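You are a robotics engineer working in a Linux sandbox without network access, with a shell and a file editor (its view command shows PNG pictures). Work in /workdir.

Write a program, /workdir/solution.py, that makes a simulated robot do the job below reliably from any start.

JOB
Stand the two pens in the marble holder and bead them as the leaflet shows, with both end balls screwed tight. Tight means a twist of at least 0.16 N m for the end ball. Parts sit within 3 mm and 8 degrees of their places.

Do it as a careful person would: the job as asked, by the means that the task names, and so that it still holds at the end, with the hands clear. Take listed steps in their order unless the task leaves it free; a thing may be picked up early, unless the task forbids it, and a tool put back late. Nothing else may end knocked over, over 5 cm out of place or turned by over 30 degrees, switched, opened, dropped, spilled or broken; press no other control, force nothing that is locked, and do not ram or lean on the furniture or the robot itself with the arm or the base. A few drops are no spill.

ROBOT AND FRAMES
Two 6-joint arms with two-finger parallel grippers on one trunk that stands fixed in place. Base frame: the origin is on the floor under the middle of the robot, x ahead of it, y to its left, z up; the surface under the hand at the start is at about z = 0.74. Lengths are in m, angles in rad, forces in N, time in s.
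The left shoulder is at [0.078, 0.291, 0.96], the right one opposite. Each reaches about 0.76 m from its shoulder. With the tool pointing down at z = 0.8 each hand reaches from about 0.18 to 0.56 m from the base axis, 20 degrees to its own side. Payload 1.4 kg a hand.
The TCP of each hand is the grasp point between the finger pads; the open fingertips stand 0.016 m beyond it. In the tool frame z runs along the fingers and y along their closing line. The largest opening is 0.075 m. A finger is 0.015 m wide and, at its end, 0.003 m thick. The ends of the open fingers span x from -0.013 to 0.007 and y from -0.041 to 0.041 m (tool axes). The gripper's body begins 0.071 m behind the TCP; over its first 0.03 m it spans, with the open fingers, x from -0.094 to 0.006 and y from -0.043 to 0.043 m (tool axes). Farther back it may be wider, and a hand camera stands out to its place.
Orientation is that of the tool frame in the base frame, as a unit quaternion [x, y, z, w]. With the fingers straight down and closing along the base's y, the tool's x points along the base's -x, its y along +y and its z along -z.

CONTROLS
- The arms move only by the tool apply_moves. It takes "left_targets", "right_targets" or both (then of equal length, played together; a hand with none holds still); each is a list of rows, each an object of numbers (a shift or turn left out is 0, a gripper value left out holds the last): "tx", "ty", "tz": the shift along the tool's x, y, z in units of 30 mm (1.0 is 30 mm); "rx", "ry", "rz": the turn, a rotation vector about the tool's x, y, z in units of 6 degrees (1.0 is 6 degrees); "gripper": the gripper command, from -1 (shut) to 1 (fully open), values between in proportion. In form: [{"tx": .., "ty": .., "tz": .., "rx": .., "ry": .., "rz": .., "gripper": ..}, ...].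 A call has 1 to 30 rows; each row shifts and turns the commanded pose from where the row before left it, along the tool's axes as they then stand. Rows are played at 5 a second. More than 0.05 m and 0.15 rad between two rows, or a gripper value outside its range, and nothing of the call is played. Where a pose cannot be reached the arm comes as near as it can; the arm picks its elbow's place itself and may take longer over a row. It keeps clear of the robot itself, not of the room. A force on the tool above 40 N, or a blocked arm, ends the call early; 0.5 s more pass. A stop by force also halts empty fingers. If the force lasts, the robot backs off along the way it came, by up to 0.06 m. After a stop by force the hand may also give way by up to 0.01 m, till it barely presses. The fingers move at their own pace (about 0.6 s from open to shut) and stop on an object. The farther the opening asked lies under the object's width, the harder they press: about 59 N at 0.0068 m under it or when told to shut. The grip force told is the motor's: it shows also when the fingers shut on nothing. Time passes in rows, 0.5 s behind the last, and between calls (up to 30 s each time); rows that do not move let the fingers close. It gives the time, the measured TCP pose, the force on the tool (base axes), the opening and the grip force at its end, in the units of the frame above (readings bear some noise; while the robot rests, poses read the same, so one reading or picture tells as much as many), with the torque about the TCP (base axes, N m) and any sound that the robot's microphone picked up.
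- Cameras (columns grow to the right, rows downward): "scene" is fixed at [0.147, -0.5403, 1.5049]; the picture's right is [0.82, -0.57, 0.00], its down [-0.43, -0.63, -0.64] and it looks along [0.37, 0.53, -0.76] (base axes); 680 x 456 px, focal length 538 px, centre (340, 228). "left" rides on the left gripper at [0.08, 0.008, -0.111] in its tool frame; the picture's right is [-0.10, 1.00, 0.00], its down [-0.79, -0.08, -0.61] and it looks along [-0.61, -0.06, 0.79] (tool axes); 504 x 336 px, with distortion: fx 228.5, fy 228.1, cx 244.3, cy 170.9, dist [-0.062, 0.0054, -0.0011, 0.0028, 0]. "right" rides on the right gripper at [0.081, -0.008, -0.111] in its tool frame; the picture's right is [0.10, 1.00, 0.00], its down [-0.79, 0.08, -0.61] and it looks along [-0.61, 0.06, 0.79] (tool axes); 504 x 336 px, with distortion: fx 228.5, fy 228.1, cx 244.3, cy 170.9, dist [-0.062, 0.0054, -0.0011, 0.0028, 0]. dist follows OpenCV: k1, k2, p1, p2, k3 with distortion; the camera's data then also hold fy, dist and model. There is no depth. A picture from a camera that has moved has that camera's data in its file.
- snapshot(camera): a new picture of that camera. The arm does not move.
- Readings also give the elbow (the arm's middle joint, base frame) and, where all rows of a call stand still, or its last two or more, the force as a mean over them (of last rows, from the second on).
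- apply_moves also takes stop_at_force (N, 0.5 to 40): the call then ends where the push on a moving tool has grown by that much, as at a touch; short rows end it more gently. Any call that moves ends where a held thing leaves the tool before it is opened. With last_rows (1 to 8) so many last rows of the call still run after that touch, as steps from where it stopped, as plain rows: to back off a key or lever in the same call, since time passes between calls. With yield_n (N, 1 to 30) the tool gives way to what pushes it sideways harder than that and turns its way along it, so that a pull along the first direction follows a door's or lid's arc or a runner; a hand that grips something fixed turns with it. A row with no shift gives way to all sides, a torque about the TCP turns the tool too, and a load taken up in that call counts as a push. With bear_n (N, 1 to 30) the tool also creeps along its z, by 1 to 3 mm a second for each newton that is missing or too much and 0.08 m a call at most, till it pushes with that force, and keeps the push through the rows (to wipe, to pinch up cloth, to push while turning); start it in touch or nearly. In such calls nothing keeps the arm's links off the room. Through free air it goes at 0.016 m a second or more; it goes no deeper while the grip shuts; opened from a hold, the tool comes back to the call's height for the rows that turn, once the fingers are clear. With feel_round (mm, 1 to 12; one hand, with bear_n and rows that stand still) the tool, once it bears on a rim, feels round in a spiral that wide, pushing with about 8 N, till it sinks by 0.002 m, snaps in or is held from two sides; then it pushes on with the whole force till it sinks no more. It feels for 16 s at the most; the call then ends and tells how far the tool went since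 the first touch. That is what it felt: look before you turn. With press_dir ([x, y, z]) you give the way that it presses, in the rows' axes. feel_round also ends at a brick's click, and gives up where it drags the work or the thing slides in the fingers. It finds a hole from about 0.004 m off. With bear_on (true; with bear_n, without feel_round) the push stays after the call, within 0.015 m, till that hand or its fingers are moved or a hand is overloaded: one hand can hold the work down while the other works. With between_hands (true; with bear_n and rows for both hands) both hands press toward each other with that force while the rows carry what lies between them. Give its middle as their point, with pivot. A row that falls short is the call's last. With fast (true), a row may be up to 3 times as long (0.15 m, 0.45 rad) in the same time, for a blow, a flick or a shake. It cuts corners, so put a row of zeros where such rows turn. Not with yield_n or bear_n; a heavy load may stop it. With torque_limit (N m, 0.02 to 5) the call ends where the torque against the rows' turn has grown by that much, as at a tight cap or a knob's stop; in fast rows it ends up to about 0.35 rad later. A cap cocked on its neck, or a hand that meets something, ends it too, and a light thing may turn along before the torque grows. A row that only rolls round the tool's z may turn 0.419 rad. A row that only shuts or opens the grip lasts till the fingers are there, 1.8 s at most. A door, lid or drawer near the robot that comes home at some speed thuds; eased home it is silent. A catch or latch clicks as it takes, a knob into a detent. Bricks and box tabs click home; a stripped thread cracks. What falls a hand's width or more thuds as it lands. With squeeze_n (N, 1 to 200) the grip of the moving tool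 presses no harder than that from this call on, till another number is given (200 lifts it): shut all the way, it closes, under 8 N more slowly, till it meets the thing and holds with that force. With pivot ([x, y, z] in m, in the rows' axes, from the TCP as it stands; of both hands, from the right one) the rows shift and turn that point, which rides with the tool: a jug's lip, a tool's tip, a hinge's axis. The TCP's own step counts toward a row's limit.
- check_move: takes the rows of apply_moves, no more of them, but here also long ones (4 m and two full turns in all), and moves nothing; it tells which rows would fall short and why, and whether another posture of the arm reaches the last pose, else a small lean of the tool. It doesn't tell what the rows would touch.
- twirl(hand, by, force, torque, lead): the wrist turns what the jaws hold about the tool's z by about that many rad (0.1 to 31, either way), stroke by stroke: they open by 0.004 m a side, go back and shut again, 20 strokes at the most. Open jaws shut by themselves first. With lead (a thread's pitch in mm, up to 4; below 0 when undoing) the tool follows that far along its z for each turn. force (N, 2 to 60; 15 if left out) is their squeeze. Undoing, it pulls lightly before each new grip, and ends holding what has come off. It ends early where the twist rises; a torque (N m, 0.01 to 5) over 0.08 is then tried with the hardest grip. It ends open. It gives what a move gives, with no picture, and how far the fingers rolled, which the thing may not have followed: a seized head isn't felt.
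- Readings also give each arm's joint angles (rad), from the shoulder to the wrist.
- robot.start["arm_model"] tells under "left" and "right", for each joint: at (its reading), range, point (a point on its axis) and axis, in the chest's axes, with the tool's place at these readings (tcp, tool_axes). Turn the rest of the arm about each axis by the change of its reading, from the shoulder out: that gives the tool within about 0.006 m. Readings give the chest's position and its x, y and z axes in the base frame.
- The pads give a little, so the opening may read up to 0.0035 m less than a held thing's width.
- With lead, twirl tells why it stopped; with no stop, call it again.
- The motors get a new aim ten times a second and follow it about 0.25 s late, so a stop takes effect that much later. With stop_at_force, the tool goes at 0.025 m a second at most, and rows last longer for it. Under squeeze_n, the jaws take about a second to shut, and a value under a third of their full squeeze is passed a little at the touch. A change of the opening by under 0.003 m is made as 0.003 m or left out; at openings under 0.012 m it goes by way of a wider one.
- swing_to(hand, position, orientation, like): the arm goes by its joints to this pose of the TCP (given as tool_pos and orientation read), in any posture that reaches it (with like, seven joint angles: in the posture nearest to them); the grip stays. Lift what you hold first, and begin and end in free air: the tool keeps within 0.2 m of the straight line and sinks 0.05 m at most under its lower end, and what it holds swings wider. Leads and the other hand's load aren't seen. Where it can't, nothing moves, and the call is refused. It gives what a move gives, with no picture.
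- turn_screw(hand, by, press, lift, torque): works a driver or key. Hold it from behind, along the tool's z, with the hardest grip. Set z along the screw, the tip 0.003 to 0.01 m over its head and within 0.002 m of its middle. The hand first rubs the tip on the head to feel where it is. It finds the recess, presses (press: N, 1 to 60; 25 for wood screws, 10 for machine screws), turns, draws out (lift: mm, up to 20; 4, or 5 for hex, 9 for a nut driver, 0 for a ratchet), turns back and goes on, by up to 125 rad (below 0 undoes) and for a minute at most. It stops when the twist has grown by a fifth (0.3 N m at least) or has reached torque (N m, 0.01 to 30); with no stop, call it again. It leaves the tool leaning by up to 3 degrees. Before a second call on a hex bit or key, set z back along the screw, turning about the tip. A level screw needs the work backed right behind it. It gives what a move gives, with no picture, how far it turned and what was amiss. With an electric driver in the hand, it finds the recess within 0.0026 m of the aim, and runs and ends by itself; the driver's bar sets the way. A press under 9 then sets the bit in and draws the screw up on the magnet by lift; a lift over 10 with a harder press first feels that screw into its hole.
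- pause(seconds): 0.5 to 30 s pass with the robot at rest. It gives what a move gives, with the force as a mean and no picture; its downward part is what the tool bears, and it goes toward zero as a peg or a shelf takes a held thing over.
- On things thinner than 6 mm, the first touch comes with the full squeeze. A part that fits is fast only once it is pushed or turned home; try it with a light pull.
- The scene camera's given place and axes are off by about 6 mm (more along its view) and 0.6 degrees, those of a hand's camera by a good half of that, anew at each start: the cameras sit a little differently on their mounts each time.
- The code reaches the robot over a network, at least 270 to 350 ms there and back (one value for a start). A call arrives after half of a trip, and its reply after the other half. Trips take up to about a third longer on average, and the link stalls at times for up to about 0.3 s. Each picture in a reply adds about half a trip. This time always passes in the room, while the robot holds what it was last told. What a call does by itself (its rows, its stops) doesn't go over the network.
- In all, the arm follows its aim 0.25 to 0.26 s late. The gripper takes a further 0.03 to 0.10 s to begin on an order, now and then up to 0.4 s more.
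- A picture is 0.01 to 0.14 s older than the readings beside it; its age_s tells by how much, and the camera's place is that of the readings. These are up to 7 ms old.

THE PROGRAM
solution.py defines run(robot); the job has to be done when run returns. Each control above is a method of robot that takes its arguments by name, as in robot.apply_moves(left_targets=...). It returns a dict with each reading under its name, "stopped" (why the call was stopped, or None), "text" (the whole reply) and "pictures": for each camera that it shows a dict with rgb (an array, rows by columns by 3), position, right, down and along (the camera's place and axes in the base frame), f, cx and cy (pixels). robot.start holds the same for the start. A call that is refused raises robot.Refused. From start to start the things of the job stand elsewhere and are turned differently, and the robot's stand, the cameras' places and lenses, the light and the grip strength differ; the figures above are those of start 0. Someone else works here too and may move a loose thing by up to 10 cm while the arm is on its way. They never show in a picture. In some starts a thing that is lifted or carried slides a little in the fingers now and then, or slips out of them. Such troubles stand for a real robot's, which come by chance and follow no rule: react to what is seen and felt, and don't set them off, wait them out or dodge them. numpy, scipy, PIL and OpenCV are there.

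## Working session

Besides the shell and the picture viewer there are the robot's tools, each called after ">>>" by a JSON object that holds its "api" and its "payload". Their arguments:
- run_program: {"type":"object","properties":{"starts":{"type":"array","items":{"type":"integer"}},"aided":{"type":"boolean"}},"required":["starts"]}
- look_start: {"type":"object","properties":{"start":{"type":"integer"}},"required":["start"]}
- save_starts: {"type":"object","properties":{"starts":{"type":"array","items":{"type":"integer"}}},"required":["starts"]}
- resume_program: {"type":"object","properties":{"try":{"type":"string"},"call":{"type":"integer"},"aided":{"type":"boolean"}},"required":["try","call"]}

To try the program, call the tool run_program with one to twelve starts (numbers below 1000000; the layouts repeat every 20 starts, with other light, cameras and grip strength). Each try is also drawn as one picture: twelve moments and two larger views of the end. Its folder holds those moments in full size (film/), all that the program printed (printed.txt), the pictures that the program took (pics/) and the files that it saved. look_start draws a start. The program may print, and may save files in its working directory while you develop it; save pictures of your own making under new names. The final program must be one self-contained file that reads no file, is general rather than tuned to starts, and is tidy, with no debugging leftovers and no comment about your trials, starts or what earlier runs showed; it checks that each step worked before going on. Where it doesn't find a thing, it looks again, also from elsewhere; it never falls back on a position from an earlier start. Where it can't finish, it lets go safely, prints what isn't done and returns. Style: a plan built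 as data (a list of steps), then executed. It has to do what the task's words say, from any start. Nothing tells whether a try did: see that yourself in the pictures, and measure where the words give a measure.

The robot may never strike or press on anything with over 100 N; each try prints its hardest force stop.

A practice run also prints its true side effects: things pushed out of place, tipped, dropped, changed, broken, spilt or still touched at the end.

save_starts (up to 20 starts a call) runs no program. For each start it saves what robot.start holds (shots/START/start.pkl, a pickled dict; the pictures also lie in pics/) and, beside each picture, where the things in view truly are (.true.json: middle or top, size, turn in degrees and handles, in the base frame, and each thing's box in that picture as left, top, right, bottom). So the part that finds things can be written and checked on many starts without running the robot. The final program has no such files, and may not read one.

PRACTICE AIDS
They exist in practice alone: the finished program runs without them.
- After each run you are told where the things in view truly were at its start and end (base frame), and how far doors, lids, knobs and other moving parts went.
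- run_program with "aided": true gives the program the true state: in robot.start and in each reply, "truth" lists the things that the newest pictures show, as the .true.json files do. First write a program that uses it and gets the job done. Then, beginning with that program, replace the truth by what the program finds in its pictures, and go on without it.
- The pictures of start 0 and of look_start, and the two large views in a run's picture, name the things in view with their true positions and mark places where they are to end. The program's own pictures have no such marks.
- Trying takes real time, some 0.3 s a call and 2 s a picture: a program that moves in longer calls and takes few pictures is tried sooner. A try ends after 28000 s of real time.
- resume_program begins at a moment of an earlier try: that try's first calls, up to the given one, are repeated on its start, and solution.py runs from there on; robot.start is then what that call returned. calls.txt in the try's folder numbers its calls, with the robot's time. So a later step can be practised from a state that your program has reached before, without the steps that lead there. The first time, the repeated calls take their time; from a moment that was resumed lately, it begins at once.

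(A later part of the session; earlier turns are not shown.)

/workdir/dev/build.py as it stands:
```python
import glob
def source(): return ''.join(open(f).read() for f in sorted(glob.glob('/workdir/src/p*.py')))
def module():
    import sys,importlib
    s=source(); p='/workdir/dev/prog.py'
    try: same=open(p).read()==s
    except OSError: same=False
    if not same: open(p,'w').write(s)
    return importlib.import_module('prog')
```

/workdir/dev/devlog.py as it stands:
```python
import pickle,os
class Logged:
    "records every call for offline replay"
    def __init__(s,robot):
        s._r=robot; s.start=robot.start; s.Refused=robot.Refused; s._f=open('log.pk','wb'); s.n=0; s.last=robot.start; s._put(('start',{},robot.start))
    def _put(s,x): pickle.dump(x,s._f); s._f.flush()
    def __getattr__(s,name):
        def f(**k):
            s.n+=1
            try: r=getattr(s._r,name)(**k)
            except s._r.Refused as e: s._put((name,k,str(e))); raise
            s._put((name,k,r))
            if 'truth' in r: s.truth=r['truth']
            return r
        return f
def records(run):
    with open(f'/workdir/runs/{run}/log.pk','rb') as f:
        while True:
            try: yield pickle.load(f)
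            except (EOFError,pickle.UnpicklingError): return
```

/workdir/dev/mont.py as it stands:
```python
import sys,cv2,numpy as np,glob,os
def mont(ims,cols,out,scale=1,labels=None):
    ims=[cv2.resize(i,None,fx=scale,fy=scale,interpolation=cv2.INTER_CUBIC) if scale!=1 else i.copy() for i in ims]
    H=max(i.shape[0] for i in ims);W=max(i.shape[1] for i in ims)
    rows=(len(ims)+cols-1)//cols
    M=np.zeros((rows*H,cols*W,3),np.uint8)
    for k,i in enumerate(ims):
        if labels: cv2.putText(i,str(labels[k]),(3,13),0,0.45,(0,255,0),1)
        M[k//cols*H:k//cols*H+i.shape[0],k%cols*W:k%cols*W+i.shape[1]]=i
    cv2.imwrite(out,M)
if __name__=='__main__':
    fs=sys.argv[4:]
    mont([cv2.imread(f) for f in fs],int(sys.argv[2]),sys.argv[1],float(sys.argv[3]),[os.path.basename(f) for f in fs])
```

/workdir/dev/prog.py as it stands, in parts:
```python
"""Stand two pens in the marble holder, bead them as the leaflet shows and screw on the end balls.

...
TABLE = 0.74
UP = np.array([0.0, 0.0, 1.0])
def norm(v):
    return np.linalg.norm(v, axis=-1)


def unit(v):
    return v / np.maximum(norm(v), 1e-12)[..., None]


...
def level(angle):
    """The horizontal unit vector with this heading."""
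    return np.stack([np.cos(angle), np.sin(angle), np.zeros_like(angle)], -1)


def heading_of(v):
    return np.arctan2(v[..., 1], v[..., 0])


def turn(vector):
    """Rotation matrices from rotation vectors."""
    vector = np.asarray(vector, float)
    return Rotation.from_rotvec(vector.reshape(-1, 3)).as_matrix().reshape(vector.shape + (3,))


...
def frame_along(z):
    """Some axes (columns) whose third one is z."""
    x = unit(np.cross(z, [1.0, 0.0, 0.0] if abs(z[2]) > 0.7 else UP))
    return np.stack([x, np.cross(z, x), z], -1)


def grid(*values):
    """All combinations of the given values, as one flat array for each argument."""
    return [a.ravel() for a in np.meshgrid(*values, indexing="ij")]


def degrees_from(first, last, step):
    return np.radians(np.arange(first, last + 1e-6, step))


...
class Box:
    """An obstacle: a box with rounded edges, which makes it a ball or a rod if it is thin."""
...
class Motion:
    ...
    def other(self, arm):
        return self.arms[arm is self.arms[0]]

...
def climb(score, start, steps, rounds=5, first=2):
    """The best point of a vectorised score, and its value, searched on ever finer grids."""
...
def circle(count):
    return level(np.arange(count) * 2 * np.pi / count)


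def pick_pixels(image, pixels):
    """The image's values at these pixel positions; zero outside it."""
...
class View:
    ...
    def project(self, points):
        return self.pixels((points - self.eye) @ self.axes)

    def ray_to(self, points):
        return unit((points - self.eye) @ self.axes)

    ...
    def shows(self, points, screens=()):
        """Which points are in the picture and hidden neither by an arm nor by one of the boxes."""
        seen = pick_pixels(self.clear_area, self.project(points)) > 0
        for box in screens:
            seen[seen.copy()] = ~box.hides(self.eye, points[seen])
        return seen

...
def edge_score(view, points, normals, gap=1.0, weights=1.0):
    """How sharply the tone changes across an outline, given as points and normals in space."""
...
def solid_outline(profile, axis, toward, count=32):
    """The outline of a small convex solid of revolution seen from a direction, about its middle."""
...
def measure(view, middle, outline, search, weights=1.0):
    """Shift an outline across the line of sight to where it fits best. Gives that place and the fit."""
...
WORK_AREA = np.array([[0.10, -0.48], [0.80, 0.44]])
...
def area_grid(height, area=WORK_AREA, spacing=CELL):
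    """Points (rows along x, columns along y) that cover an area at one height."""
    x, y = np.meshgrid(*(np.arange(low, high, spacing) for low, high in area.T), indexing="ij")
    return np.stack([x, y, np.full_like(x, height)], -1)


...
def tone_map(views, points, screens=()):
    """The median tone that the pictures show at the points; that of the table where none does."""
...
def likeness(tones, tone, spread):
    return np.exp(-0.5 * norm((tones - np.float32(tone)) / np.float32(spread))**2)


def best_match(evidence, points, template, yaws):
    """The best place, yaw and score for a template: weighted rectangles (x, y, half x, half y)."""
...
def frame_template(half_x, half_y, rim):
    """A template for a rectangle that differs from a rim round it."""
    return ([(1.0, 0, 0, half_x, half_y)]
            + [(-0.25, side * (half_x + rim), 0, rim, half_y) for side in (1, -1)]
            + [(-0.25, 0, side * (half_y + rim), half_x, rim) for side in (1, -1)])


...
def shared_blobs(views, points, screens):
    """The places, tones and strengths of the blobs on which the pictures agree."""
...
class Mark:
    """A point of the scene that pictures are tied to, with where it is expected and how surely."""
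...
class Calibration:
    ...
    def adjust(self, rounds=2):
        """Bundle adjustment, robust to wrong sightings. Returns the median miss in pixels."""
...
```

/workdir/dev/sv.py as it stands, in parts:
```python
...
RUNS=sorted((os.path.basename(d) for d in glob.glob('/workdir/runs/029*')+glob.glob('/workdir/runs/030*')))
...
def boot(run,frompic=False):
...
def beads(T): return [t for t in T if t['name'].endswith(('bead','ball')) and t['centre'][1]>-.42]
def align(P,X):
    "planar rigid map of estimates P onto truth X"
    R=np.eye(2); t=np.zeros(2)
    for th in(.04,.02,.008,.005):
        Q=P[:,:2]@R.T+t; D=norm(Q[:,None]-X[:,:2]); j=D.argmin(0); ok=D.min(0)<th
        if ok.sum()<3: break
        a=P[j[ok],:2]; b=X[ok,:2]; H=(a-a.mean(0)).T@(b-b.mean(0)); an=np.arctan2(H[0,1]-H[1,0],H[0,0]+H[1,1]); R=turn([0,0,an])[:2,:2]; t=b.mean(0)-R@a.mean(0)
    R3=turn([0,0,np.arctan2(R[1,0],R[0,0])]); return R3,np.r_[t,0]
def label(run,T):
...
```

```bash
cd /workdir; cat > src/p4_scene.py <<'E'


# ----------------------------------------------------------------------------------------------
# The things on the table
# ----------------------------------------------------------------------------------------------

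@dataclass
class Kind:
    """A kind of bead: its profile (height and radius in mm, about its middle) and its tone."""
    profile: list
    tone: tuple
    wanted: int
    mirrored: bool = True

    def __post_init__(self):
        self.profile = np.array(self.profile + [(-h, r) for h, r in self.profile] * self.mirrored) / 1000
        self.foot, self.width = -self.profile[:, 0].min(), 2 * self.profile[:, 1].max()
        self.height = np.ptp(self.profile[:, 0])


ROUND = [(8, 4.2), (6, 6.7), (3, 8.5), (0, 9)]
HEXAGON = [(8, 4.5), (0, 9.4)]
DISC = [(4, 6.5), (2, 8.1), (0, 8.5)]
BALL = [(7.5 * np.sin(a), 7.5 * np.cos(a)) for a in degrees_from(-45, 90, 15)] + [(-10.5, 3.8)]
KINDS = {
    "pink round": Kind(ROUND, (0.28, 0.22, 0.01), 2),
    "white disc": Kind(DISC, (-0.10, 0.14, 0.17), 2),
    "green melon": Kind([(8, 4), (6, 7.2), (3, 9.3), (0, 9.8)], (-0.25, -0.16, -0.02), 1),
    "teal round": Kind(ROUND, (-0.81, 0.03, -0.14), 1),
    "yellow hexagon": Kind(HEXAGON, (0.07, -0.59, 0.01), 1),
    "brown barrel": Kind([(8, 6), (4, 7.5), (0, 8)], (0.34, -0.29, -0.26), 1),
    "orange hexagon": Kind(HEXAGON, (0.40, -0.39, -0.07), 1),
    "end ball": Kind(BALL, (0.19, -0.47, -0.17), 2, mirrored=False),
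    "red hexagon": Kind(HEXAGON, (1.08, 0.19, -0.26), 1),
    "blue round": Kind(ROUND, (-0.34, 0.51, -0.17), 1),
    "black disc": Kind(DISC, (0.0, 0.10, -0.35), 1),
}
WHITE, GREY = ((-0.12, 0.16, 0.10), (0.09, 0.10, 0.10)), ((-0.12, 0.24, -0.10), (0.09, 0.12, 0.12))
PEN_TONES = {"gold": ((0.15, -0.55, -0.12), (0.14, 0.18, 0.25)),
             "purple": ((0.22, 0.52, -0.13), (0.2, 0.2, 0.25))}

HOLDER_HALF, HOLDER_TOP, HOLE_OFFSET, HOLE_RADIUS = (0.065, 0.03, 0.028), 0.796, 0.035, 0.006
BOARD_HALF, BOARD_TOP, PEG_SHOULDER, PEG_TOP = (0.115, 0.052, 0.005), 0.75, 0.755, 0.762
PEGS = np.stack(grid([-0.09, -0.03, 0.03, 0.09], [-0.028, 0.028], [0.0]), -1)
LEAFLET_HALF, LEAFLET_LEAN = (0.004, 0.215, 0.15), np.radians(26.5)

# Along a pen, from its middle towards the rod's end.
PEN_TIP, CONE_END, COLLAR, ROD_END = -0.081, -0.067, 0.009, 0.081
BARREL_RADIUS, ROD_RADIUS = 0.0055, 0.0015
ON_REST, ON_TABLE, STANDING = 0.758, TABLE + BARREL_RADIUS, 0.827


@dataclass(eq=False)
class Bead:
    """A loose bead or end ball. Its axis runs through the hole; a ball's points away from the collar."""
    name: str
    mark: Mark
    axis: np.ndarray = field(default_factory=UP.copy)

    @property
    def kind(self):
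        return KINDS[self.name]

    @property
    def middle(self):
        return self.mark.place

    def boxes(self):
        return [Box(self.middle, (0, 0, 0), radius=self.kind.width / 2)]


@dataclass(eq=False)
class Pen:
    """A pen. Its axis points to the rod's end; once it stands, it has a hole and takes beads."""
    name: str
    middle: np.ndarray
    axis: np.ndarray
    hole: int = None
    beads: list = field(default_factory=list)

    def at(self, along):
        return self.middle + along * self.axis

    def stack_top(self):
        return COLLAR + sum(KINDS[name].height for name in self.beads if name != "end ball")

    def boxes(self):
        parts = [(PEN_TIP + 0.005, COLLAR - 0.003, BARREL_RADIUS), (COLLAR, ROD_END, 0.003)]
        parts += [(COLLAR + 0.008, self.stack_top() - 0.006, 0.0105)] * bool(self.beads)
        parts += [(ROD_END, ROD_END + 0.006, 0.009)] * ("end ball" in self.beads)
        return [Box(self.at((low + high) / 2), (0, 0, abs(high - low) / 2), frame_along(self.axis), radius)
                for low, high, radius in parts]

    def stations(self, first=PEN_TIP, last=ROD_END):
        """Where along the pen its outline can be seen, with the radius there."""
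        along = np.arange(first + 0.002, last - 0.001, 0.002)
        radius = np.interp(along, [PEN_TIP, CONE_END, COLLAR, COLLAR + 0.0001],
                           [0.001, BARREL_RADIUS, BARREL_RADIUS, ROD_RADIUS])
        bare = (along < COLLAR - 0.001) | (along > self.stack_top() + 0.002)
        return along[bare], radius[bare]


def pen_outline(stations, middles, axes, eye):
    """Points and normals of a pen's outline, for one or many poses."""
    along, radius = (np.tile(values, 2)[:, None] for values in stations)
    side = unit(np.cross(axes, eye - middles))[..., None, :] * np.repeat([1, -1], len(along) // 2)[:, None]
    return middles[..., None, :] + along * axes[..., None, :] + radius * side, side


def holder_outline(poses):
    """Points and normals of the edges of the holder's top, for poses given as x, y and yaw."""
    length, width = HOLDER_HALF[:2]
    points = [[x, y, 0] for y in (width, -width) for x in np.linspace(-0.9, 0.9, 14) * length]
    points += [[x, y, 0] for x in (length, -length) for y in np.linspace(-0.8, 0.8, 7) * width]
    normals = np.repeat([[0, 1, 0], [0, -1, 0], [1, 0, 0], [-1, 0, 0]], [14, 14, 7, 7], 0)
    points = np.vstack([points] + [HOLE_RADIUS * circle(12) + [x, 0, 0] for x in (HOLE_OFFSET, -HOLE_OFFSET)])
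    normals = np.vstack([normals, circle(12), circle(12)])
    axes = np.swapaxes(turn(poses[..., 2:] * UP), -1, -2)
    return (poses * [1, 1, 0] + HOLDER_TOP * UP)[..., None, :] + points @ axes, normals @ axes


def fit_outline(views, outline, start, steps, screens=(), first=2):
    """The pose at which outline(poses, eye) fits the pictures best, and how well it does."""
    shown = [(view, view.shows(outline(np.array(start), view.eye)[0], screens)) for view in views]
    shown = [(view, seen / norm(view.eye[:2] - start[:2])**0 ) for view, seen in shown if seen.mean() > 0.2]
    if not shown:
        return np.array(start), 0.0
    best = start
    for gap, scale, reach in ((2.0, 1.0, first), (1.0, 0.3, 2)):
        best, fit = climb(lambda poses: sum(edge_score(view, *outline(poses, view.eye), gap, seen)
                                            for view, seen in shown), best, np.multiply(steps, scale), 2, reach)
    return best, fit / sum(seen.mean() for _, seen in shown)


def tone_miss(tones, kind):
    """How unlike a kind these tones are, in standard deviations."""
    spread = np.r_[0.05 + 0.12 * np.abs(kind.tone[:2]), 0.06]
    return norm((tones - kind.tone) / spread)


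class Scene:
    """What is where, as far as the pictures have shown it."""

    def __init__(self, calibration):
        self.calibration = calibration
        self.holder = self.leaflet = self.table_edge = None
        self.boards, self.fixtures, self.beads, self.pens = [], [], [], {}

    def holder_pose(self):
        return np.r_[self.holder.middle[:2], heading_of(self.holder.axes[:, 0])]

    def hole(self, side):
        return self.holder.middle + self.holder.axes @ [side * HOLE_OFFSET, 0, HOLDER_HALF[2]]

    def set_holder(self, pose):
        """Put the holder, and with it the pens that stand in it, at x, y and yaw."""
        self.holder = Box(np.r_[pose[:2], HOLDER_TOP - HOLDER_HALF[2]], HOLDER_HALF, turn(pose[2] * UP))
        for pen in self.pens.values():
            if pen.hole:
                pen.middle, pen.axis = self.hole(pen.hole) + (STANDING - HOLDER_TOP) * UP, UP.copy()

    def obstacles(self, *but):
        things = [thing for thing in self.beads + list(self.pens.values()) if thing not in but]
        return ([box for box in (self.holder, self.leaflet) if box] + self.boards + self.fixtures
                + [box for thing in things for box in thing.boxes()])

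    def screens(self, *but):
        """The boxes that may hide something lying on the table."""
        return [box for box in (self.holder, self.leaflet) if box] + [
            box for pen in self.pens.values() if pen.hole and pen not in but for box in pen.boxes()]

    def floor_at(self, point):
        """The height on which a bead at this place rests."""
        for board in self.boards:
            local = (point - board.middle) @ board.axes * [1, 1, 0]
            if (np.abs(local) < BOARD_HALF).all():
                return PEG_SHOULDER if norm(PEGS - local).min() < 0.008 else BOARD_TOP
        return TABLE

    def find_holder(self, views, area=WORK_AREA):
        points = area_grid(HOLDER_TOP, area)
        template = frame_template(*HOLDER_HALF[:2], 0.005) + [(1, 0, 0, *HOLDER_HALF[:2])] + [
            (-0.5, x, 0, 0.004, 0.004) for x in (HOLE_OFFSET, -HOLE_OFFSET)]
        yaws = degrees_from(-90, 85, 5) + (self.holder_pose()[2] if self.holder else 0)
        place, yaw, score = best_match(likeness(tone_map(views, points), *WHITE), points, template, yaws)
        pose, fit = fit_outline(views, lambda poses, eye: holder_outline(poses), np.r_[place[:2], yaw],
                                [0.002, 0.002, 0.03])
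        note("holder", pose, score, fit)
        if score < 0.5 or fit < 0.25:
            return False
        self.set_holder(pose)
        return True

    def find_furnishing(self, views):
        """The leaflet, the boards, the table's edge and the other kit: what is only to be avoided."""
        points = area_grid(BOARD_TOP)
        tones = tone_map(views, points, self.screens())
        template = [(1, 0.012, 0, 0.012, 0.21), (-1, -0.012, 0, 0.012, 0.21),
                    (-0.3, 0.01, 0.235, 0.01, 0.015), (-0.3, 0.01, -0.235, 0.01, 0.015)]
        foot, yaw, score = best_match(likeness(tones, *WHITE), points, template, degrees_from(-45, 45, 1.5))
        if score > 0.25:
            axes = turn(yaw * UP) @ turn([0, LEAFLET_LEAN, 0])
            self.leaflet = Box(foot + axes @ [0.004, 0, LEAFLET_HALF[2] - 0.011], LEAFLET_HALF, axes)
        grey = likeness(tones, *GREY)
        for _ in range(2):
            place, yaw, score = best_match(grey, points, frame_template(*BOARD_HALF[:2], 0.005),
                                           degrees_from(-90, 88, 2))
            note("board", place, score)
            if score > 0.2:
                board = Box(place - BOARD_HALF[2] * UP, BOARD_HALF, turn(yaw * UP))
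                grey[board.distance(points) < 0.005] = 0
                self.boards.append(board)
                self.fixtures += [Box(peg, (0, 0, PEG_TOP - BOARD_TOP - 0.004), radius=0.004)
                                  for peg in place + PEGS @ board.axes.T]
        wood = np.uint8((norm(tones[..., :2]) < 0.08) & tones.any(-1))
        count, labels, sizes, _ = cv2.connectedComponentsWithStats(
            cv2.morphologyEx(wood, cv2.MORPH_OPEN, np.ones((5, 5), np.uint8)))
        top = np.isin(labels, 1 + np.flatnonzero(sizes[1:, cv2.CC_STAT_AREA] > 1500))
        self.table_edge = cv2.convexHull(np.float32(points[top][:, :2]))
        self.unexplained = points[(norm(tones[..., :2]) > 0.16)]

    def on_table(self, point):
        """How far inside the table's edge a point lies."""
        return cv2.pointPolygonTest(self.table_edge, point[:2].tolist(), True)

    def find_pen(self, name, views, area=WORK_AREA):
        """Look for a pen that lies on the rest or on the table."""
        template = [(1, 0, 0, 0.032, 0.004), (-0.5, 0, 0.012, 0.032, 0.003), (-0.5, 0, -0.012, 0.032, 0.003)]
        pen, fits = Pen(name, None, None), []
        for height in (ON_REST, ON_TABLE):
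            points = area_grid(height, area)
            evidence = likeness(tone_map(views, points, self.screens()), *PEN_TONES[name])
            place, yaw, score = best_match(evidence, points, template, degrees_from(0, 175, 5))
            for way in (yaw, yaw + np.pi) if score > 0.15 else ():
                pen.middle, pen.axis = place + 0.033 * level(way), level(way)
                fits.append((self.fit_pen(pen, views, 0.005), pen.middle, pen.axis))
        note(name, [f[0] for f in fits])
        fit, pen.middle, pen.axis = max(fits, key=lambda fit: fit[0], default=(0, None, None))
        if fit < 0.25:
            return False
        self.pens[name] = pen
        return True

    def fit_pen(self, pen, views, step):
        """Fit a lying pen's place and heading to the pictures, and tell how well they fit."""
        start, yaw, stations = pen.middle, heading_of(pen.axis), pen.stations()
        axes = turn(yaw * UP)

        def pose_of(changes):
            return start + (changes * [1, 1, 0]) @ axes.T, level(yaw + changes[..., 2])

        change, fit = fit_outline(views, lambda changes, eye: pen_outline(stations, *pose_of(changes), eye),
                                  np.zeros(3), [step, 0.0015, 0.025], self.screens(), 3)
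        pen.middle, pen.axis = pose_of(change)
        return fit

    def find_beads(self, views, names, area=WORK_AREA):
        """Look for beads of these kinds, apart from those already known."""
        taken = [box for thing in self.beads + list(self.pens.values()) for box in thing.boxes()]
        blobs = []
        for height in (TABLE + 0.0085, BOARD_TOP + 0.01):
            blobs += [blob for blob in zip(*shared_blobs(views, area_grid(height, area), self.screens()))
                      if min((box.distance(blob[0]) for box in taken), default=1) > 0.004]
        blobs.sort(key=lambda blob: -blob[2])
        blobs = [blob for i, blob in enumerate(blobs) if self.on_table(blob[0]) > -0.01
                 and all(norm((blob[0] - other[0])[:2]) > 0.014 for other in blobs[:i])]
        places, tones, strengths = (np.reshape([blob[k] for blob in blobs], shape)
                                    for k, shape in enumerate([(-1, 3), (-1, 3), -1]))
        usual = np.array([0.33 * norm(np.array(KINDS[name].tone)) for name in names])[:, None]
        cost = np.array([tone_miss(tones, KINDS[name])**2 for name in names]).reshape(len(names), -1)
        cost = cost + 3 * np.maximum(np.log(usual / strengths), 0)**2
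        note("beads", [(name, np.sort(row)[:3].round(1).tolist()) for name, row in zip(names, cost)])
        for row, column in zip(*linear_sum_assignment(np.c_[cost, np.full((len(names),) * 2, 16)])):
            if column < len(blobs):
                self.add_bead(names[row], places[column])
                for view in views:
                    self.sight(view, self.beads[-1], 0.006)

    def add_bead(self, name, place):
        place = np.r_[place[:2], self.floor_at(place) + KINDS[name].foot]
        self.beads.append(Bead(name, Mark(place, place, (0.004, 0.004, 0.0008))))
        self.calibration.marks.append(self.beads[-1].mark)
        return self.beads[-1]

    def sight(self, view, bead, search):
        """Measure a lying bead in a picture for the calibration. Gives a point on the ray, or None."""
        toward, distance = unit(view.eye - bead.middle), norm(view.eye - bead.middle)
        if toward[2] < 0.1 or distance > 0.55 or not view.shows(bead.middle):
            return None
        outline = solid_outline(bead.kind.profile, bead.axis, toward)
        screens = self.screens() + [other.boxes()[0] for other in self.beads
                                    if other is not bead and norm(other.middle - bead.middle) < 0.06
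                                    and norm(view.eye - other.middle) < distance]
        seen = view.shows(bead.middle + 1.15 * outline[0], screens)
        if seen.mean() < 0.7:
            return None
        found, fit = measure(view, bead.middle, outline, search, seen / seen.mean())
        share = tint_share(view, found + 0.6 * outline[0][seen], bead.kind)
        if fit < 0.25 or share < 0.5:
            return None
        bead.mark.sightings.append((view, view.ray_to(found), 0.4))
        return found


def tint_share(view, points, kind):
    """The share of these points that have a kind's tint, in light or in shade."""
    tints, tint = pick_pixels(view.sharp, view.project(points))[..., :2], np.array(kind.tone[:2])
    along = np.clip(tints @ tint / (tint @ tint), 0.55, 1.8)[..., None] * tint
    return (norm(tints - along) < 0.1 + 0.25 * norm(along)).mean(-1)


def note(*words):
    pass
E
sed -i 's|    shown = \[(view, seen / norm.*|    shown = [(view, seen) for view, seen in shown if seen.mean() > 0.2]|' src/p4_scene.py
sed -i 's|        return self.pixels((points - self.eye) @ self.axes)|        return self.pixels((points - self.eye) @ self.axes)|' src/p2a_view.py
cat > dev/t14.py <<'E'
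from sv import *
import prog
def wrap(a,p): return (a+p/2)%p-p/2
SH={'pink':'pink round','white':'white disc','melon':'green melon','teal':'teal round','yellow':'yellow hexagon','barrel':'brown barrel','orange':'orange hexagon','ball':'end ball','red':'red hexagon','blue':'blue round','black':'black disc'}
def full(run,frompic=False):
    A,V,T,C,e=boot(run,frompic); label(run,T); S=Scene(C)
    S.find_holder(V); S.find_furnishing(V); S.find_pen('gold',V); S.find_pen('purple',V); C.marks=[]
    S.find_beads(V,[n for n,k in KINDS.items() for _ in range(k.wanted)]); e=C.adjust(4)
    for b in S.beads:
        b.mark.sightings=[]
        for v in V: S.sight(v,b,.003)
    e=C.adjust(3); S.find_holder(V); [S.fit_pen(p,V,.002) for p in S.pens.values()]
    return A,V,T,C,S,e
if __name__=='__main__':
  for run in RUNS[int(sys.argv[1])::2]:
    N=[]; prog.note=lambda *w:N.append(w); t0=time.time()
    A,V,T,C,S,e=full(run,len(sys.argv)>2); B=[b for b in beads(T)]; X=np.array([b['centre'] for b in B])-[[0,0,-.0015*(b['kind']=='ball')] for b in B]; P=np.array([b.middle for b in S.beads]); R,t=align(P,X); Q=P@R.T+t
    D=norm(Q[:,None]-X); d=(Q-X[D.argmin(1)])*1e3; ok=D.min(1)<.007
    wrong=[(b.name,q.round(3)) for b,q,j,o in zip(S.beads,Q,D.argmin(1),ok) if (not o and b.name not in('black disc','red hexagon','blue round')) or o and SH[B[j]['kind']]!=b.name]
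    def cmp(p,y,k,per):
        x=[x for x in T if x['kind']==k][0]; return '(%.1f %.1f) %.1f'%(*((R@p+t-x['centre'])[:2]*1e3),wrap(np.degrees(y+np.arctan2(R[1,0],R[0,0]))-x['yaw']-90*(k!='holder'),per))
    print(run[-2:],'px %.2f'%e,len(S.beads),sum(len(b.mark.sightings) for b in S.beads),'rms %.1f'%np.sqrt((d[ok,:2]**2).sum(1).mean()),'z %.1f'%d[ok,2].std(),wrong,[b['kind'] for b,dd in zip(B,D.min(0)) if dd>.007],'H',cmp(S.holder.middle,S.holder_pose()[2],'holder',180),'%.2f %.2f'%N[0][2:],*[k[0]+cmp(p.middle,heading_of(p.axis),k,180)+' %d'%np.degrees(heading_of(p.axis)) for k,p in S.pens.items()],np.array(N[3][1]),'b%.2f'%N[2][2],'t%.0f'%(time.time()-t0))
E
(python3 dev/t14.py 0 > tmp/o0 2>&1 & python3 dev/t14.py 1 >tmp/o1 2>&1; wait; cat tmp/o0 tmp/o1 | sort | cut -c1-230)
```

```text
                                                                                                                                                                                                                                ^^^^^^
                                                                                                                                                                                                                                ^^^^^^
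    print(run[-2:],'px %.2f'%e,len(S.beads),sum(len(b.mark.sightings) for b in S.beads),'rms %.1f'%np.sqrt((d[ok,:2]**2).sum(1).mean()),'z %.1f'%d[ok,2].std(),wrong,[b['kind'] for b,dd in zip(B,D.min(0)) if dd>.007],'H',cmp(S.hold
    print(run[-2:],'px %.2f'%e,len(S.beads),sum(len(b.mark.sightings) for b in S.beads),'rms %.1f'%np.sqrt((d[ok,:2]**2).sum(1).mean()),'z %.1f'%d[ok,2].std(),wrong,[b['kind'] for b,dd in zip(B,D.min(0)) if dd>.007],'H',cmp(S.hold
  File "/workdir/dev/t14.py", line 22, in <module>
  File "/workdir/dev/t14.py", line 22, in <module>
40 px 0.29 14 138 rms 1.3 z 0.5 [] [] H (0.1 0.2) 0.5 1.35 0.34 g(-0.9 0.0) -1.4 -87 p(0.4 0.2) -0.9 -86 [0.38 0.44 0.35 0.41] b0.32 t19
41 px 0.35 14 125 rms 0.6 z 0.5 [] [] H (0.1 0.2) -0.5 1.42 0.39 g(0.1 -0.0) -0.7 -91 p(-0.2 0.2) -0.7 -90 [0.43 0.48 0.4  0.43] b0.31 t19
42 px 0.34 14 123 rms 1.2 z 0.7 [] [] H (1.1 0.6) 0.3 1.22 0.30 g(-0.9 0.2) -1.1 -99 p(-0.2 1.0) -0.7 -97 [0.4  0.47 0.37 0.45] b0.41 t16
43 px 0.32 14 134 rms 1.0 z 0.6 [] [] H (0.3 0.6) 0.3 0.75 0.35 g(-0.4 -0.2) -0.6 -91 p(-0.0 1.3) -1.0 -91 [0.37 0.45 0.4  0.38] b0.43 t18
44 px 0.33 14 145 rms 1.2 z 0.6 [('brown barrel', array([ 0.55, -0.39,  0.75]))] ['barrel'] H (-0.1 -0.2) 0.1 1.26 0.38 g(-0.8 0.8) -0.7 -92 p(-0.2 1.0) -0.9 -92 [0.4  0.49 0.38 0.39] b0.42 t17
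45 px 0.31 14 120 rms 0.9 z 0.5 [('brown barrel', array([ 0.6 , -0.39,  0.75])), ('end ball', array([0.66, 0.27, 0.76]))] ['barrel', 'ball'] H (-0.7 -1.0) 0.2 1.03 0.36 g(-0.8 1.8) -1.4 -91 p(4.4 72.5) 2.9 93 [0.34 0.37 0.35 0.36]
47 px 0.29 14 147 rms 1.3 z 0.5 [] [] H (-0.2 0.0) -0.3 1.18 0.39 g(-0.7 -0.1) -1.3 -91 p(-0.2 0.8) -1.4 -91 [0.4  0.47 0.39 0.4 ] b0.42 t19
49 px 0.34 14 126 rms 0.6 z 0.4 [] [] H (-0.5 0.3) -0.2 1.55 0.44 g(-0.7 0.6) -1.3 -85 p(0.6 0.1) -0.5 -84 [0.42 0.49 0.38 0.4 ] b0.36 t16
51 px 0.36 14 140 rms 1.2 z 1.2 [] [] H (0.7 0.4) -0.1 1.25 0.34 g(-1.1 1.4) -0.1 -88 p(-0.3 -1.0) -1.3 -88 [0.41 0.44 0.37 0.35] b0.25 t16
53 px 0.36 14 127 rms 0.6 z 0.5 [('white disc', array([ 0.47, -0.45,  0.74]))] ['white'] H (-0.5 -0.0) -0.6 1.19 0.37 g(0.8 0.1) -0.7 -90 p(-0.0 2.1) -1.3 -90 [0.46 0.53 0.4  0.45] b0.43 t16
55 px 0.28 14 119 rms 0.9 z 0.5 [('pink round', array([ 0.34, -0.44,  0.75]))] ['pink'] H (-0.5 0.5) -0.2 1.55 0.36 g(0.2 0.1) 0.0 -89 p(-0.3 1.2) -1.0 -90 [0.46 0.47 0.43 0.41] b0.27 t16
57 px 0.29 14 120 rms 1.0 z 0.5 [] ['ball'] H (-0.4 0.6) 0.1 1.13 0.36 g(-0.4 -1.4) -1.0 -94 p(0.1 -0.1) -1.1 -94 [0.36 0.47 0.35 0.42] b0.39 t17
AttributeError: 'NoneType' object has no attribute 'middle'
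AttributeError: 'NoneType' object has no attribute 'middle'
Traceback (most recent call last):
Traceback (most recent call last):
```

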